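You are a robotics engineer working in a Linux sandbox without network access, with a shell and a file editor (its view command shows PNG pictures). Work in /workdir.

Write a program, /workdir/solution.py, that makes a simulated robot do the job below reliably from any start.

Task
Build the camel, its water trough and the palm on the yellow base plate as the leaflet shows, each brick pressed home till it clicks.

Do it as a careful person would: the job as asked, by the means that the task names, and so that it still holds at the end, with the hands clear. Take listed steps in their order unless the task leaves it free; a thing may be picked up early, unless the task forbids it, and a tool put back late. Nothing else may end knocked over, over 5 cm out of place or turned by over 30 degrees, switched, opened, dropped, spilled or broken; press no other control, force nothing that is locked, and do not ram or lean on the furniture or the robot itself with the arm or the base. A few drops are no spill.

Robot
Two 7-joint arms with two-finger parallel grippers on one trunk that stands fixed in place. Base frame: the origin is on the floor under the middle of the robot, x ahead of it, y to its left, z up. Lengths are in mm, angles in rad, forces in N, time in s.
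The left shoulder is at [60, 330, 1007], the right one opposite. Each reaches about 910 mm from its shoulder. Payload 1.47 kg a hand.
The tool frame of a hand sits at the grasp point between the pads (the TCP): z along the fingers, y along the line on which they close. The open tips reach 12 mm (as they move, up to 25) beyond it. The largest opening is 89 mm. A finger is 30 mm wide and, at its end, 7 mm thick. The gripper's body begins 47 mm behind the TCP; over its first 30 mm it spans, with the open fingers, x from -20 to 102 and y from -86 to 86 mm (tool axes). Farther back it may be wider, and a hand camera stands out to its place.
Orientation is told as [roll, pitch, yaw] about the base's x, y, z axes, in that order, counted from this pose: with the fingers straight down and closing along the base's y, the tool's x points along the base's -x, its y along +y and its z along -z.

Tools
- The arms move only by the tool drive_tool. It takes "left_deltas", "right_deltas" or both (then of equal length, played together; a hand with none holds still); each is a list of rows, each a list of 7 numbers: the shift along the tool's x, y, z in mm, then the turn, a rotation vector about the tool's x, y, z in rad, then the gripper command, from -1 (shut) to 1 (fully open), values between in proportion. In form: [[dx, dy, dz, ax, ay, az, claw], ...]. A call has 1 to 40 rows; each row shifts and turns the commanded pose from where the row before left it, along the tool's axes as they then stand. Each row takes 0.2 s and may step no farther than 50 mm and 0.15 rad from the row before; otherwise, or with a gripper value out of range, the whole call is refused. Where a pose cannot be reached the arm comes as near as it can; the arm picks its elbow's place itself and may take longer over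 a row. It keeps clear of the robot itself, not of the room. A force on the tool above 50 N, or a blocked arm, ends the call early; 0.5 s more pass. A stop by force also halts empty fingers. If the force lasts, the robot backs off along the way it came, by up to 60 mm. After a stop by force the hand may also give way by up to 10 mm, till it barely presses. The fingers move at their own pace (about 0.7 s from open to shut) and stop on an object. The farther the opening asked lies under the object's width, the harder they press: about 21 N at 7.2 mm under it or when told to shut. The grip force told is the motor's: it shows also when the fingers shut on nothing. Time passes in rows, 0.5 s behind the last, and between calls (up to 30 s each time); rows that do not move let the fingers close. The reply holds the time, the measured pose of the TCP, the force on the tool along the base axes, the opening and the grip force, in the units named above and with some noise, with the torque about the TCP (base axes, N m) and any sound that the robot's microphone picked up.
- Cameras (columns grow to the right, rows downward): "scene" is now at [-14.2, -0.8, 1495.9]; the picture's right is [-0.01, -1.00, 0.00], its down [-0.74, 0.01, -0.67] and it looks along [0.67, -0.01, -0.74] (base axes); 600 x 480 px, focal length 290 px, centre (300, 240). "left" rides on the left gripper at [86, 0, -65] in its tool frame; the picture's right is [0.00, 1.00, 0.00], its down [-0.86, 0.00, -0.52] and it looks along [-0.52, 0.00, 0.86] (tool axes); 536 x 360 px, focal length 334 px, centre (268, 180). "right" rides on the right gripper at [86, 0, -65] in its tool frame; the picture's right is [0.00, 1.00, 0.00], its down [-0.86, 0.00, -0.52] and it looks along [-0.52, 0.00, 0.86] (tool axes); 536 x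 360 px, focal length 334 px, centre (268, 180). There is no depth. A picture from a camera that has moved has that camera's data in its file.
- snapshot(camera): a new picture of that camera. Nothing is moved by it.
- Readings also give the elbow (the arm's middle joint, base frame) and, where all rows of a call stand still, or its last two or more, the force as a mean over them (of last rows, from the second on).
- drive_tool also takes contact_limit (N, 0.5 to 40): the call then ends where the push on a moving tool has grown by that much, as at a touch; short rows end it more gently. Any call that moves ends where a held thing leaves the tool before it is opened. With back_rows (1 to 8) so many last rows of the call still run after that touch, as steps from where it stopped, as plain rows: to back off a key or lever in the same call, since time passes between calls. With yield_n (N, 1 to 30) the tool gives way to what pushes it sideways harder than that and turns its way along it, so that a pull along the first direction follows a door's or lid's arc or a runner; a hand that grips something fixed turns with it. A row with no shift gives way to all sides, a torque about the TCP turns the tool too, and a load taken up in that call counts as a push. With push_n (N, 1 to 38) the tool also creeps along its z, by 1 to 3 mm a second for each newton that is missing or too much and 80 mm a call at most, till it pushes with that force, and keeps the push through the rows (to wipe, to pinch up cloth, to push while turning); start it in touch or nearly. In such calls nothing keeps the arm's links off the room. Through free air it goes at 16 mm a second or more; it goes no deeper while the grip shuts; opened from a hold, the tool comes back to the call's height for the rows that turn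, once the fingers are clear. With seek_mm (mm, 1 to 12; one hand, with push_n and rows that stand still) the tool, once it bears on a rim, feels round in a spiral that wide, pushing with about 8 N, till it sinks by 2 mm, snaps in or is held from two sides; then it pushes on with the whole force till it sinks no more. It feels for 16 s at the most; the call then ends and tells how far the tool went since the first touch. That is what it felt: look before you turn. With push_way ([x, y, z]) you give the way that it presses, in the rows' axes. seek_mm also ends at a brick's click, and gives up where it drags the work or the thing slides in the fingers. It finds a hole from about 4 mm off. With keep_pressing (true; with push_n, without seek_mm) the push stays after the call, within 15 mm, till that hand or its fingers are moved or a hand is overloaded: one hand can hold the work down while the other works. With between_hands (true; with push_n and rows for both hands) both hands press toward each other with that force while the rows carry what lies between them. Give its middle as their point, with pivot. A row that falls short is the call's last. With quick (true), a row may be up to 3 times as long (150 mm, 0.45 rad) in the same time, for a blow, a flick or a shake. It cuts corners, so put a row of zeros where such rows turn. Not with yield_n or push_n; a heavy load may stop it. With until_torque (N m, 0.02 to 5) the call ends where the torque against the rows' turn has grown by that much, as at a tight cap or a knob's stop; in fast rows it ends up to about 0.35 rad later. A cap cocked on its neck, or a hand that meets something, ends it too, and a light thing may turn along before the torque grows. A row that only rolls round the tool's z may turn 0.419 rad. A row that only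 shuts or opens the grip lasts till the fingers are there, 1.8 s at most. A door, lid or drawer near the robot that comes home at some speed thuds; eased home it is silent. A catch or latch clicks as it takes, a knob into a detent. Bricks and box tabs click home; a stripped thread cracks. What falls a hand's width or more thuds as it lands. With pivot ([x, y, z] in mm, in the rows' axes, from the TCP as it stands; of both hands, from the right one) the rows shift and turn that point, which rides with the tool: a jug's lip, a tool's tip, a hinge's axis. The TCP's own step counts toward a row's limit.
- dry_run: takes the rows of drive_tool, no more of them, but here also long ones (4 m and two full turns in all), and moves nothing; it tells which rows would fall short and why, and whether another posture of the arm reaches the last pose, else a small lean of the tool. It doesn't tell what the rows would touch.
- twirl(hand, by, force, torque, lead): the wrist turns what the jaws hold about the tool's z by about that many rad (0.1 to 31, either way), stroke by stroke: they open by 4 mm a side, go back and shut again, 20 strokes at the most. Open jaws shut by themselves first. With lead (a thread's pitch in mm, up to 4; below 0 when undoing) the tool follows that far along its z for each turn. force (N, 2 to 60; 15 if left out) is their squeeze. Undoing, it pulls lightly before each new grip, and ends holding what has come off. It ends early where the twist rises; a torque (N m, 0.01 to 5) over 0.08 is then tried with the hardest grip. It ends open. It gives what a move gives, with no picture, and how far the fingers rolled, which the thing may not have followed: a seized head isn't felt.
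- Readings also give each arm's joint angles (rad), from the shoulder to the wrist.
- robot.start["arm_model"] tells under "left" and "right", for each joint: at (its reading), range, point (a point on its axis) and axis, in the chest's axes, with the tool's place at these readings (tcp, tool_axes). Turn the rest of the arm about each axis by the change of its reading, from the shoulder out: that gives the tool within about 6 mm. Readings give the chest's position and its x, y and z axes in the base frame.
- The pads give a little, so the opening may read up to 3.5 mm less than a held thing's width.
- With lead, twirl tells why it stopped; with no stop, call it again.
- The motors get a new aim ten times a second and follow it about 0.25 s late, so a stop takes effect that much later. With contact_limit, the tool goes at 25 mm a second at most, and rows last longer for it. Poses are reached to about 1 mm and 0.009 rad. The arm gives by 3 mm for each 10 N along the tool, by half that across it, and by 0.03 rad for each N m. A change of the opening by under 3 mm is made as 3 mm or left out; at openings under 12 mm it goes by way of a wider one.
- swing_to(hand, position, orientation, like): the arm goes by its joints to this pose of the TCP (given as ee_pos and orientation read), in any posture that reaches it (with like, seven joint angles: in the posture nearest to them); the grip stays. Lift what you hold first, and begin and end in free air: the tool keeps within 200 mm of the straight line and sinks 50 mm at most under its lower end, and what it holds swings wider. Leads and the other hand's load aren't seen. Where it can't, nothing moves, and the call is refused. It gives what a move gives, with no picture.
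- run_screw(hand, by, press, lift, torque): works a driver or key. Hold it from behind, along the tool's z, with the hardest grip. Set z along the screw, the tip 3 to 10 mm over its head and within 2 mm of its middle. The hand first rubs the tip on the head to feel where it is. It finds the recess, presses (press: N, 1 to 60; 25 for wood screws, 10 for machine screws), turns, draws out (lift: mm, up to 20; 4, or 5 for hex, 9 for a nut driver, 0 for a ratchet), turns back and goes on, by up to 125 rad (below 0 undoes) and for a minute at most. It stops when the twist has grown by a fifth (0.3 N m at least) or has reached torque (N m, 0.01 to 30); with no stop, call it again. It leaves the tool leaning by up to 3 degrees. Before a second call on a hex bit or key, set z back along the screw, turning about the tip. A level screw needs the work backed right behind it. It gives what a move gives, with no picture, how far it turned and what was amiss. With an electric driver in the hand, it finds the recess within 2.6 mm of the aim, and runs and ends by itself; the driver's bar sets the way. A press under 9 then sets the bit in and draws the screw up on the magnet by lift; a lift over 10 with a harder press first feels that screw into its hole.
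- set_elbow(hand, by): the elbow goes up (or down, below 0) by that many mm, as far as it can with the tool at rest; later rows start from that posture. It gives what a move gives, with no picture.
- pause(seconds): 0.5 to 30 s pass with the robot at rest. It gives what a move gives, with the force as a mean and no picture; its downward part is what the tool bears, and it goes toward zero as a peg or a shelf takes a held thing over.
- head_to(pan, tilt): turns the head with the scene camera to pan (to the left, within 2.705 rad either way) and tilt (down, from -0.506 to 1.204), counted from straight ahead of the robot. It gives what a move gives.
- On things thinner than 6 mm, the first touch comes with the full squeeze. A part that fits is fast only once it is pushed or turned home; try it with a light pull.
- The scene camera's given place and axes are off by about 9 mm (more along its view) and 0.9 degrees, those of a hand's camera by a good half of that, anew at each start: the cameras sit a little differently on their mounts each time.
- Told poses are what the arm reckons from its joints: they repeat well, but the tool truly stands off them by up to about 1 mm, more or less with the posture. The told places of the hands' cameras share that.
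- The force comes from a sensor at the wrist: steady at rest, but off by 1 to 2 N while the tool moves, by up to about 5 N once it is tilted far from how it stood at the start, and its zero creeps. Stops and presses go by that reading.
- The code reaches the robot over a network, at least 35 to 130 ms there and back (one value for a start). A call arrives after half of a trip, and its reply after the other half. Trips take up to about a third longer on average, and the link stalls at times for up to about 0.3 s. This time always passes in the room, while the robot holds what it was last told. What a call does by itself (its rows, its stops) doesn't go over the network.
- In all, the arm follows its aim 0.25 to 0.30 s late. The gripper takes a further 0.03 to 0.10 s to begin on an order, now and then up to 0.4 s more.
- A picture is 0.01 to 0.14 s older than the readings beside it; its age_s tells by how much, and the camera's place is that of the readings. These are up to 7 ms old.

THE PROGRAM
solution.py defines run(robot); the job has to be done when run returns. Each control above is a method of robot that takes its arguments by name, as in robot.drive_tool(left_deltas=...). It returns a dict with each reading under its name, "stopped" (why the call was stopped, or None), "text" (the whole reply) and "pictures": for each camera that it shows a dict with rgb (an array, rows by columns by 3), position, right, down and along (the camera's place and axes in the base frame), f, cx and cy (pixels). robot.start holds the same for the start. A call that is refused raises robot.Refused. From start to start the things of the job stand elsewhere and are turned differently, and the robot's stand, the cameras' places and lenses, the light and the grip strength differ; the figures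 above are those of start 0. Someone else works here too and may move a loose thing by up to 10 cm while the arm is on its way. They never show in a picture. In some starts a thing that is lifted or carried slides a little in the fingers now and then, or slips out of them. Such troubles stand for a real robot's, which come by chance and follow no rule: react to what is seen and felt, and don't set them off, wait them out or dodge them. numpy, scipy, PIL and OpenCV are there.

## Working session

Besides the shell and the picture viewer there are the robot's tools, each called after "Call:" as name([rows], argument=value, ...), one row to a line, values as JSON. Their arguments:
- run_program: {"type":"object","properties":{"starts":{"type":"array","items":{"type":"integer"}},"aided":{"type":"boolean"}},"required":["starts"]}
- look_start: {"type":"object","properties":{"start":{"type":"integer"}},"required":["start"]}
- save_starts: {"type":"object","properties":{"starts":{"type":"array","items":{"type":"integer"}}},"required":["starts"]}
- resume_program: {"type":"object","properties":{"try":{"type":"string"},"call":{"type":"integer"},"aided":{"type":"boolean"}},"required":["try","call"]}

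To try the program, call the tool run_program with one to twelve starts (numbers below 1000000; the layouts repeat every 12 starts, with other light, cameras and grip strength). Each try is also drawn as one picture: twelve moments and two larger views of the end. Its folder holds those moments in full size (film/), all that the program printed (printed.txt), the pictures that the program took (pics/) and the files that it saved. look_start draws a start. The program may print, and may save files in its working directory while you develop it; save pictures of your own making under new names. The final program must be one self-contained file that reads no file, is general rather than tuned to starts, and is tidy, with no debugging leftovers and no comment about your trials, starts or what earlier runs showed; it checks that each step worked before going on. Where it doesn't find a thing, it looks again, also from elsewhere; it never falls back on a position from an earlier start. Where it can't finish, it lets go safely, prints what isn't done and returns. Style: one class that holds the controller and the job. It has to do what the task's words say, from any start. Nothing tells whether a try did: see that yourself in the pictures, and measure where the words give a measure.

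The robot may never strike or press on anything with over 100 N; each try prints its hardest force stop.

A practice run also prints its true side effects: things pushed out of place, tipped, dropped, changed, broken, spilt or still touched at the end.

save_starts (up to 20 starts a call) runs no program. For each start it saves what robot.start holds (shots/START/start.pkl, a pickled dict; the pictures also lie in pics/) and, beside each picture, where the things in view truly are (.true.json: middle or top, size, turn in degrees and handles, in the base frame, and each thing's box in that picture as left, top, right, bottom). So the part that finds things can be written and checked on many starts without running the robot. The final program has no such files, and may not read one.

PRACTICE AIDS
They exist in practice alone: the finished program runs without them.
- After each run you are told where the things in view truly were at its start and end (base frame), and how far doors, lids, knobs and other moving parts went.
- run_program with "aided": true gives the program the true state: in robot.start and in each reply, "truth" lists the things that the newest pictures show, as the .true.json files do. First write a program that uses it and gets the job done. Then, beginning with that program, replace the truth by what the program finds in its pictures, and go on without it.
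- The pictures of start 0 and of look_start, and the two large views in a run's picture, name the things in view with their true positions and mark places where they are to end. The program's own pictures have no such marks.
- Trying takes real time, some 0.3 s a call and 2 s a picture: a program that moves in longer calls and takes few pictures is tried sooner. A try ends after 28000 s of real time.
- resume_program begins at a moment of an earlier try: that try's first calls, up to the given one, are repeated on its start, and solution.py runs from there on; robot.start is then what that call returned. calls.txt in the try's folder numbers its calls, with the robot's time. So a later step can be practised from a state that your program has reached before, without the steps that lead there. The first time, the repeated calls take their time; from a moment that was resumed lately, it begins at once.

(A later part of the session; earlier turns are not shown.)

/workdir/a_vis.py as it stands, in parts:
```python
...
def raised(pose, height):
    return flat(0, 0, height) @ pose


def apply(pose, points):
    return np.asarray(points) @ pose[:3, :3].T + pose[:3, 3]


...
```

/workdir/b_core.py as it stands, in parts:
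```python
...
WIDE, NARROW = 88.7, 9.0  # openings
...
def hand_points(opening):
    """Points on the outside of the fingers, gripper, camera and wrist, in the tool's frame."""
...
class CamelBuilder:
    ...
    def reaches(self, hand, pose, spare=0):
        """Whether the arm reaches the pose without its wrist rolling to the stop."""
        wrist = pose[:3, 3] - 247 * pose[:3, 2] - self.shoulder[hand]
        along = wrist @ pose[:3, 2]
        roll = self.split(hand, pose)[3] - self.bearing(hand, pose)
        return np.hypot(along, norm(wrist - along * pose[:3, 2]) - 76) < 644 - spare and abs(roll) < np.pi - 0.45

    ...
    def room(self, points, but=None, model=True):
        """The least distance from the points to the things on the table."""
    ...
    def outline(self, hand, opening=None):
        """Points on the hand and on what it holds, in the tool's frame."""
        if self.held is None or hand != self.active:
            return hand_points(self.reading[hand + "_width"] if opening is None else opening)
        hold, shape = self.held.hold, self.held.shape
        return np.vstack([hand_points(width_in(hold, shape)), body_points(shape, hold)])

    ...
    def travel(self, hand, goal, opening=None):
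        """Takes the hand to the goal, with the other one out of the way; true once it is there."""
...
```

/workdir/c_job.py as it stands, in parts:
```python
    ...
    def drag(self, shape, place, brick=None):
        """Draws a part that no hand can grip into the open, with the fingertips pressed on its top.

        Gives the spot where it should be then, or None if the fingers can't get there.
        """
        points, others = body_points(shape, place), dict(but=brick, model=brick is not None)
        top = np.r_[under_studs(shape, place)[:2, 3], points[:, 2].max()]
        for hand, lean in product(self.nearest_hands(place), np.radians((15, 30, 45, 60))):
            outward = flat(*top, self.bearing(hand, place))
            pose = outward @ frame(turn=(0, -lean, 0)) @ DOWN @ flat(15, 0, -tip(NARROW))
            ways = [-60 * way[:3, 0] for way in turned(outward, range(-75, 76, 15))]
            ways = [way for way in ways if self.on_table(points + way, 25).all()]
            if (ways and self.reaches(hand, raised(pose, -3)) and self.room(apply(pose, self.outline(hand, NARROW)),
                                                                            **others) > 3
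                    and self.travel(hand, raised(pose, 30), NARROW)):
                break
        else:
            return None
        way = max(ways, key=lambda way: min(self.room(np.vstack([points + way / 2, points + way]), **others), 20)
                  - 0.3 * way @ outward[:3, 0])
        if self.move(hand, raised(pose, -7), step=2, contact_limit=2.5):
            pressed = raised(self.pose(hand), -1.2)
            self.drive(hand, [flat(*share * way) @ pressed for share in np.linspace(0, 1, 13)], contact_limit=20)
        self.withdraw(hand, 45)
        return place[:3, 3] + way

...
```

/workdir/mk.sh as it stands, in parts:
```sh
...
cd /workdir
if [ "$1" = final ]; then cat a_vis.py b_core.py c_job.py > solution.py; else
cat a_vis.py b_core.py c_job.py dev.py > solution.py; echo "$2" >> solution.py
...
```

```bash
cd /workdir && sed -n 400,790p b_core.py
```

```text
            angles = Rotation.from_matrix((goal @ frame(turn=(0, np.pi, 0)))[:3, :3]).as_euler("xyz")
            with suppress(self.robot.Refused):
                self.call("swing_to", hand=hand, position=goal[:3, 3].tolist(), orientation=angles.tolist(),
                          like=[-0.3, 0.4, 0, 1.4, 0, 1.3, -1.5 * side])
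                self.aim[hand] = goal
                self.catch_up(hand, 4)
        if self.held is None:
            self.active = None
        return there

    # ------------------------------------------------------------ seeing

    def look(self, hand):
        """A picture from the hand, once it has come to rest."""
        self.call("pause", seconds=0.5)
        self.catch_up(hand, 1.5)
        view = make_view(self.call("snapshot", camera=hand)["pictures"][hand], self.mount[hand])
        self.check_hold()
        view.tool, view.marked = self.pose(hand), None
        for side in (1, -1):
            finger = apply(view.tool, finger_points(self.reading[hand + "_width"], side))
            view.free[grown(shadow(view, finger), 2)] = 0
        return view

    def overview(self, hand, spot, distance, headings=(-90, 90, 0, -45, 45, -135, 135, 180)):
        """Looks at a spot on the table from about that far, from the first side that the hand can get to.

        If it gets to none, it aims short of the spot.
        """
        aims = [spot[:2] + share * (self.shoulder[hand][:2] - spot[:2]) for share in (0, 0.05, 0.1, 0.15, 0.2)]
        for aim, heading, pitch in product(aims, np.radians(headings), np.radians((0, 15, -15))):
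            pose = flat(*aim, self.table, heading) @ frame(turn=(0, -pitch, 0)) @ DOWN
            aside = 0.4 * distance if self.held and self.held.shape == "2x8" else 0
            pose = pose @ flat(0.42 * distance - 86, aside, 65 - 0.91 * distance)
            opening = None if self.held else WIDE
            if self.reaches(hand, pose) and self.room(apply(pose, hand_points(WIDE))) > 15:
                if self.travel(hand, pose, opening):
                    return self.look(hand)
        return None

    def scan_scene(self):
        """The scene picture with a first guess of the plate in it."""
        for pan, tilt in ((0, 0.82), (0, 0.65), (0.4, 0.82), (-0.4, 0.82)):
            self.call("head_to", pan=pan, tilt=tilt)
            view = make_view(self.call("snapshot", camera="scene")["pictures"]["scene"])
            spots = ground_map(view, self.table)
            region = (abs(spots[..., 0] - 750) < 250) & (abs(spots[..., 1]) < 500)
            for patch in patches(view, grown(yellow(balanced(view, region)) & region, 1), self.table + 8, 5000):
                if 190 < patch.length < 260:
                    return view, raised(facing(patch.pose, (0, -1)), -8)
        raise RuntimeError("the yellow base plate can't be seen")

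    def fit_model(self, view, screens=()):
        """Fits the plate with what is built on it near its known pose; true if it is there."""
        screens = self.screens() + self.carried() + list(screens)
        start = flat(*self.plate[:2, 3], self.table, yaw_of(self.plate))
        pose = search(view, self.built, turned(start, (0, -1.5, 1.5)), 6, screens, coarse=2)
        pose = refine(view, self.built, pose, (3, 3, 1, 0.002, 0.002, 0.03), screens)
        scores = [quality(view, self.built, other, screens) for other in stud_steps(pose)]
        if scores[0] < max(0.45, max(scores) - 0.04):
            return False
        self.plate = pose
        return True

    def fit_hold(self, view):
        """Fits how the held brick sits between the pads, where it may have slid; true if it is seen there."""
        pads = view.tool @ frame((0, 0, 15), (np.pi / 2, 0, 0))
        parts = [(self.held.shape, inv(pads) @ view.tool @ self.held.hold)]
        fits = [refine(view, parts, pads, (1, 0.3, 0.3, 0.005, 0.005, 0.01))]
        fits.append(search(view, parts, turned(pads, range(-30, 31, 3)), 14, coarse=2))
        fits[1] = refine(view, parts, fits[1], (3, 3, 0.3, 0.005, 0.005, 0.05))
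        scores = [quality(view, parts, pose) for pose in fits]
        slid = int(scores[1] > scores[0] + 0.015)
        if scores[slid] > 0.4:
            self.held.hold = inv(view.tool) @ best_alike(view, self.held.shape, fits[slid] @ parts[0][1])
        return scores[slid] > 0.4

    def spot_model(self, view, heights=(0,)):
        """Finds the plate anywhere in a picture by its colour; true if it is there."""
        spots = ground_map(view, self.table)
        usable = (view.free > 0) & self.on_table(spots, 0) & ~silhouette(view, "leaflet", self.leaflet)
        if not usable.any():
            return False
        fits, screens = [], self.carried()
        for patch in patches(view, grown(yellow(balanced(view, usable)) & usable, 3), self.table + 8, 2000)[:2]:
            for height in heights:
                starts = turned(raised(facing(patch.pose, self.plate[:2, 0]), height - 8), range(-6, 7, 2))
                pose = search(view, self.built, starts, 24, screens, coarse=2)
                pose = refine(view, self.built, pose, (3, 3, 3, 0, 0, 0.03), screens)
                pose = count_studs(view, self.built, pose, screens)
                pose = refine(view, self.built, pose, (3, 3, 3, 0, 0, 0.03), screens)
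                fits.append((quality(view, self.built, pose, screens), pose))
        score, pose = max(fits, key=lambda fit: fit[0], default=(0, None))
        if score > 0.42:
            self.plate = pose
        return score > 0.42

    def find_model(self, hand):
        """Looks for the plate around its last known place."""
        for shift, headings in (((0, 0), (180, 0, -90, 90)), ((0, -110), (-90, 0)), ((0, 110), (90, 0))):
            view = self.overview(hand, self.plate[:2, 3] + shift, 380, headings)
            if view is not None and self.spot_model(view):
                return view
        raise RuntimeError("the base plate is lost")

    def calibrate(self, hand):
        """Finds how the hand's camera really sits, from views of the plate on all sides."""
        for _ in range(3):
            view = self.overview(hand, self.plate[:2, 3], 340, (-90, 90, 0) if hand == "right" else (90, -90, 0))
            if view is not None and self.spot_model(view, (0, -12, 12)):
                views = self.views_round(hand, view)
                if len(views) >= 4 and self.solve_mount(hand, views) < 0.8:
                    return views
            self.mount[hand] = SAME
            self.park(hand)
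            self.plate = self.scan_scene()[1]
        raise RuntimeError(f"the {hand} camera can't be calibrated on the plate")

    def views_round(self, hand, first):
        """The first view and views of the plate from four sides, each with the plate's pose as its camera sees it."""
        views = []
        bearing = self.bearing(hand, self.plate)
        outward = np.array([np.cos(bearing), np.sin(bearing), 0])
        centre = self.plate[:3, 3] - 55 * outward + 95 * UP
        for roll in (None, *np.radians((-135, -45, 45, 135)) * (1 if hand == "right" else -1)):
            if roll is not None:
                poses = (tool(centre, bearing + roll, np.cross(outward, UP)[:2] * lean) for lean in (0, 0.2, 0.35, 0.5))
                if not any(self.reaches(hand, pose, 5) and self.travel(hand, pose) for pose in poses):
                    continue
            view = first if roll is None else self.look(hand)
            pose = search(view, PLATE, turned(self.plate, (-1, 0, 1)), 14, coarse=2)
            for _ in range(2):
                pose = count_studs(view, PLATE, refine(view, PLATE, pose, (4, 4, 4, 0.02, 0.02, 0.02)))
            if quality(view, PLATE, pose) > 0.45:
                view.plate, view.told = inv(view.camera) @ pose, view.camera @ inv(self.mount[hand])
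                views.append(view)
                self.solve_mount(hand, views)
        return views

    def solve_mount(self, hand, views):
        """Fits the camera's mount and the plate's pose to the views; gives the mean error left."""
        corners, start = MODELS["plate"].corners, flat(*self.plate[:2, 3], self.table, yaw_of(self.plate))

        def errors(v):
            plate, mount = start @ flat(v[6], v[7], 0, v[8]), frame(v[:3], v[3:6])
            misses = [(apply(view.told @ mount @ view.plate, corners) - apply(plate, corners)).ravel()
                      * (150 / norm(view.plate[:3, 3])) for view in views]
            return np.concatenate(misses + [v[:3] * 0.1, v[3:6] * 100])

        fit = least_squares(errors, np.zeros(9))
        self.mount[hand], self.plate = frame(fit.x[:3], fit.x[3:6]), start @ flat(fit.x[6], fit.x[7], 0, fit.x[8])
        for view in views:
            view.camera = view.told @ self.mount[hand]
        return abs(fit.fun).mean()

    def feel_table(self, hand, views):
        """Measures the table's height by touching a spot near the plate, which a look then shows to be bare."""
        view, shifts = views[0], sorted(product(range(-180, 141, 20), range(-200, 201, 20)), key=norm)
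        for _ in range(3):
            self.read_table(view)
            touches = (tool((*self.plate[:2, 3] + shift, self.table + tip(NARROW)), -np.pi / 2) for shift in shifts)
            touch = next((pose for pose in touches if self.on_table(pose[:3, 3], 30) and self.reaches(hand, pose, 20)
                          and self.room(apply(pose, hand_points(NARROW))) > 25), None)
            if touch is None or not self.travel(hand, raised(touch, 40), NARROW):
                break
            touched = self.move(hand, raised(touch, -25), step=2.5, contact_limit=3)
            error = self.pose(hand)[2, 3] - touch[2, 3]
            self.withdraw(hand, 60)
            view = self.look(hand)
            spots = project(view, apply(touch, list(product(range(-16, 17, 4), range(-12, 13, 4), [tip(NARROW)]))))
            if touched and coloured(sample(balanced(view, view.free > 0), spots)).mean() < 0.05:
                self.table += error
                self.solve_mount(hand, views)
                self.loose = []
                self.read_table(self.find_model(hand))
                return
            view = self.find_model(hand)
        raise RuntimeError("the table's height can't be felt")

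    def explore(self):
        """Finds the table, the plate and the leaflet, and calibrates both hands' cameras."""
        for hand in HANDS:
            self.park(hand)
        scene, self.plate = self.scan_scene()
        self.front, self.half_width = table_front(scene, self.plate)
        behind = flat(self.plate[0, 3] + 180, self.plate[1, 3], self.table)
        self.leaflet = locate(scene, LEAFLET, turned(behind, range(-33, 34, 3)), 220, coarse=2)[0]
        views = self.calibrate("right")
        self.park("right")
        shift = flat(*(self.plate - self.scan_scene()[1])[:2, 3], 0)  # the scene camera's error
        self.front, self.leaflet = shift @ self.front, shift @ self.leaflet
        self.feel_table("right", views)
        self.front[2, 3] = self.leaflet[2, 3] = self.table
        view = self.overview("right", self.leaflet[:2, 3] - (70, 0), 400, (180, 135, -90))
        if view is not None:
            pose, score = locate(view, LEAFLET, turned(self.leaflet, np.arange(-6, 6.1, 0.75)), 35, coarse=2)
            self.leaflet = pose if score > 0.45 else self.leaflet
            self.read_table(view)
        self.survey("right")
        self.calibrate("left")
        self.survey("left")

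    def survey(self, hand, headings=None):
        """Looks over the hand's side of the table; gives the views."""
        side, views = np.sign(self.shoulder[hand][1]), []
        for y in (130, 280, 430):
            view = self.overview(hand, apply(self.front, (165, side * y, 0)), 370,
                                 headings or (side * 90, -side * 90, 0))
            if view is not None:
                self.read_table(view)
                views.append(view)
        return views

    def read_table(self, view):
        """Brings the list of loose bricks up to date from a hand's picture; finds those that stand on the table."""
        view.scale = view.f / norm(ground(view, view.centre, self.table) - view.camera[:3, 3])
        spots = ground_map(view, self.table)
        ranges = norm(spots - view.camera[:3, 3], axis=2)
        view.fixed = self.model_parts() + self.carried() + [("leaflet", self.leaflet)]
        view.seen = (view.free > 0) & (ranges < 520) & ~covered(view, view.fixed)
        unknown = view.seen & self.on_table(spots, 8)
        if unknown.sum() < 2000:
            return
        view.shares = balanced(view, unknown)
        self.loose = [brick for brick in self.loose if self.follow(view, brick)]
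        marked = coloured(view.shares) | (norm(view.field, axis=2) > 0.5)
        view.marked = marked = shrunk(grown(marked & unknown, 4 * view.scale), 4 * view.scale)
        for _ in range(30):
            marked = marked & ~covered(view, self.screens())
            depth = inwardness(marked) * ranges / view.f
            pixel = np.unravel_index(depth.argmax(), depth.shape)
            if depth[pixel] < 8.5:
                break
            spot = ground(view, pixel[::-1], self.table + 12)
            self.identify(view, flat(*spot[:2], self.table))
            marked &= norm(spots - spots[pixel], axis=2) > 12

    def near(self, brick):
        """The parts that may hide some of a brick."""
        parts = self.screens(brick) + self.model_parts()
        return [part for part in parts if 20 < apart(part[1], brick.place) < 150] + self.carried()

    def follow(self, view, brick):
        """Fits a known brick anew where the picture shows it well; false if it has gone."""
        if not brick.fallen and gap(brick.place[None, :3, 3] + 3 * UP, "plate", self.plate) < 0:
            return False
        if share_seen(view, brick.shape, brick.place) < 0.8:
            return True
        distance, colour = norm(view.camera[:3, 3] - brick.place[:3, 3]), brick.colour
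        pose = flat(*brick.place[:2, 3], self.table)
        parts = [(brick.shape, inv(pose) @ brick.place)]
        pose, score = locate(view, parts, turned(pose, (0, -3, 3)), 4, self.near(brick))
        if score < 0.4:
            return score > 0.15 if brick.fallen else score > 0.25 and distance > 1.2 * brick.distance
        if distance < 1.2 * brick.distance:
            brick.place = pose @ parts[0][1]
        if brick.fallen:
            return True
        note_colour(view, brick)
        if distance < 0.9 * brick.distance or brick.colour != colour:
            self.choose_shape(view, brick)
        return distance > 1.1 * brick.distance or not lacks_studs(view, brick.shape, brick.place, self.near(brick))

    def choose_shape(self, view, brick):
        """Of the bricks of its colour that could stand there, takes the one with most edges in the picture."""
        fits, screens, middle = [], self.near(brick), under_studs(brick.shape, brick.place)
        for shape in sorted({step.shape for step in STEPS if step.colour == brick.colour}):
            half, parts = MODELS[shape].half + 3, [(shape, SAME)]
            starts = turned(middle, range(0, 360 // len(symmetries(shape)), 90))
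            pose, score = locate(view, parts, starts, half[0], screens, 2)
            if (abs(apply(inv(pose), middle[:3, 3])[:2]) < half).all():
                fits.append((score, len(agreement(view, parts, pose, screens)), shape, pose))
        if not fits:
            return False
        level = 0.62 * max(fit[0] for fit in fits)
        score, _, shape, pose = max(fits, key=lambda fit: (fit[0] - level) * fit[1])
        if score < 0.45 or share_seen(view, shape, pose) < 0.9 or lacks_studs(view, shape, pose, screens):
            return False
        brick.shape, brick.place, brick.distance = shape, pose, norm(view.camera[:3, 3] - pose[:3, 3])
        return True

    def identify(self, view, spot):
        """Lists the brick that stands at a spot, if one does."""
        brick = SimpleNamespace(shape="2x2", place=spot, colour=None, purity=-1.0, fallen=False)
        brick.place = locate(view, [("2x2", SAME)], turned(spot, range(0, 90, 6)), 14, self.near(brick), 2)[0]
        note_colour(view, brick)
        if self.choose_shape(view, brick):
            points = apply(brick.place, MODELS[brick.shape].points)
            if all(gap(points, *part) > -4 for part in self.screens()):
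                self.loose.append(brick)

    # ------------------------------------------------------------ missing bricks

    def needed(self):
        return Counter(map(name, STEPS[len(self.built) - 1:]))

    def lacks(self, wanted):
        """Whether fewer bricks of that kind are known than are still needed."""
        return name(wanted) in self.needed() - Counter(map(name, self.loose))

    def strays(self, view, colour):
        """How many mm deep each pixel lies in a patch that no known part accounts for; the right colour adds to it."""
        parts = self.model_parts() + self.screens()
        colours = ["yellow"] + [brick.colour for brick in STEPS[:len(self.built) - 1] + self.loose]
        known, alike = covered(view, parts), (colours_of(view.shares) == colour) & (view.free > 0)
        if colour in ("orange", "brown"):
            alike &= hue(view.shares) < 0.345
        alike = shrunk(grown(alike & (view.marked | known), 2 * view.scale), 2 * view.scale)
        alike &= ~covered(view, [part for part, own in zip(parts, colours) if own == colour])
        return sum(weight * np.minimum(inwardness(mask) / view.scale, 7)
                   for weight, mask in ((1, alike), (0.4, view.marked & ~known)))

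    def seek(self, wanted, spot):
        """Looks at a spot from three sides for a brick that may lie in any way, on anything; true once it is listed."""
        if self.searches[name(wanted)] >= 12:
            raise RuntimeError(f"the {name(wanted)} can't be found")
        hand, views = self.nearest_hands(flat(*spot[:2], self.table))[0], []
        for heading in self.headings[:3]:
            view = self.overview(hand, spot, 290, np.add(heading, (0, 45, -45, 180)))
            if view is not None:
                self.fit_model(view)
                self.read_table(view)
                if not self.lacks(wanted):
                    return True
                views += [view] * (view.marked is not None)
        found = len(views) > 1 and self.fit_stray(views, wanted, spot)
        self.searches[name(wanted)] += not found
        return found

    def fit_stray(self, views, wanted, spot):
        """Finds where the views' stray patches meet in space and fits the brick there; true if it is listed."""
        grid = np.mgrid[-160:161:4, -160:161:4, 8:170:4].reshape(3, 81, -1).transpose(1, 2, 0)
        grid = grid + (*spot[:2], self.table)
        maps = [np.pad(self.strays(view, wanted.colour)[1:-1, 1:-1], 1) for view in views]
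        depths = np.array([sample(depth, project(view, grid)).ravel() for view, depth in zip(views, maps)])
        grid = grid.reshape(-1, 3)
        scores = depths.sum(0) - 0.01 * (grid[:, 2] - self.table)
        for _ in range(1 if wanted.shape == "2x8" else 3):
            if scores.max() < 5:
                break
            near = norm(grid - grid[scores.argmax()], axis=1) < 2 * MODELS[wanted.shape].half[0]
            core = near & (scores > 0.85 * scores.max())
            middle = grid[core].mean(0)
            screens = [part for part in self.model_parts() + self.screens() if gap(middle[None], *part) < 60]
            order = np.argsort(-depths[:, core].mean(1))
            place, score = lying_pose([views[i] for i in order], wanted.shape, middle, self.table, screens)
            filled = np.concatenate([depth[silhouette(view, wanted.shape, place)] for view, depth in zip(views, maps)])
            if score > 0.33 and score + 0.3 * np.mean(filled > 0) > 0.58 and self.room(
                    body_points(wanted.shape, place)) > -7:
                self.loose.append(SimpleNamespace(colour=wanted.colour, shape=wanted.shape, place=place,
                                                  purity=1.0, distance=290, fallen=True))
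                return True
            scores[near] = 0
        return False

    def stray_spots(self, views, wanted):
        """The places of the four stray patches that are most like the brick."""
        found, spots = [], []
        for view in views:
            if view is not None and view.marked is not None:
                depth = self.strays(view, wanted.colour)
                pixel = np.unravel_index(depth.argmax(), depth.shape)
                found.append((depth[pixel], ground(view, pixel[::-1], self.table + 12)))
        for depth, spot in sorted(found, key=lambda patch: -patch[0]):
            if depth > 2.7 and all(norm(spot - other) > 60 for other in spots):
                spots.append(spot)
        return spots[:4]

    def hunt(self, wanted, spots=()):
        """Looks for a missing brick at the spots, all over the table, at kinds listed too often and on the model."""
        with suppress(RuntimeError):
            self.find_model(self.active or "right")
        if any(self.seek(wanted, spot) for spot in spots):
            return
        self.headings.append(self.headings.pop(0))
        self.loose, views = [brick for brick in self.loose if not brick.fallen], []
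        for brick in self.loose:
            doubt(brick)
        for hand in self.nearest_hands(self.pose(self.active or "right")):
            if self.lacks(wanted):
                views += self.survey(hand, self.headings)
        surplus = Counter(map(name, self.loose)) - self.needed()
        for brick in sorted(self.loose, key=lambda brick: brick.place[1, 3]):
            if self.lacks(wanted) and name(brick) in surplus:
                doubt(brick)
                views.append(self.overview(self.nearest_hands(brick.place)[0], brick.place[:3, 3], 230))
                if views[-1] is not None:
                    self.read_table(views[-1])
        for spot in self.stray_spots(views, wanted) + [self.plate[:3, 3]]:
            if self.lacks(wanted):
                self.seek(wanted, spot)
```

```bash
cd /workdir && python - <<'E'
s=open('c_job.py').read()
old="""            if (ways and self.reaches(hand, raised(pose, -3)) and self.room(apply(pose, self.outline(hand, NARROW)),
                                                                            **others) > 3
                    and self.travel(hand, raised(pose, 30), NARROW)):
"""
new="""            free = self.reaches(hand, raised(pose, -3)) and self.room(apply(pose, hand_points(NARROW)), **others) > 3
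            if ways and free and self.travel(hand, raised(pose, 30), NARROW):
"""
assert old in s
open('c_job.py','w').write(s.replace(old,new))
E
mkdir -p v5 && cp a_vis.py b_core.py c_job.py dev.py v5/ && awk 'length>120' a_vis.py b_core.py c_job.py; ./mk.sh dev "DROP=0"
```

```text
1936 solution.py
```

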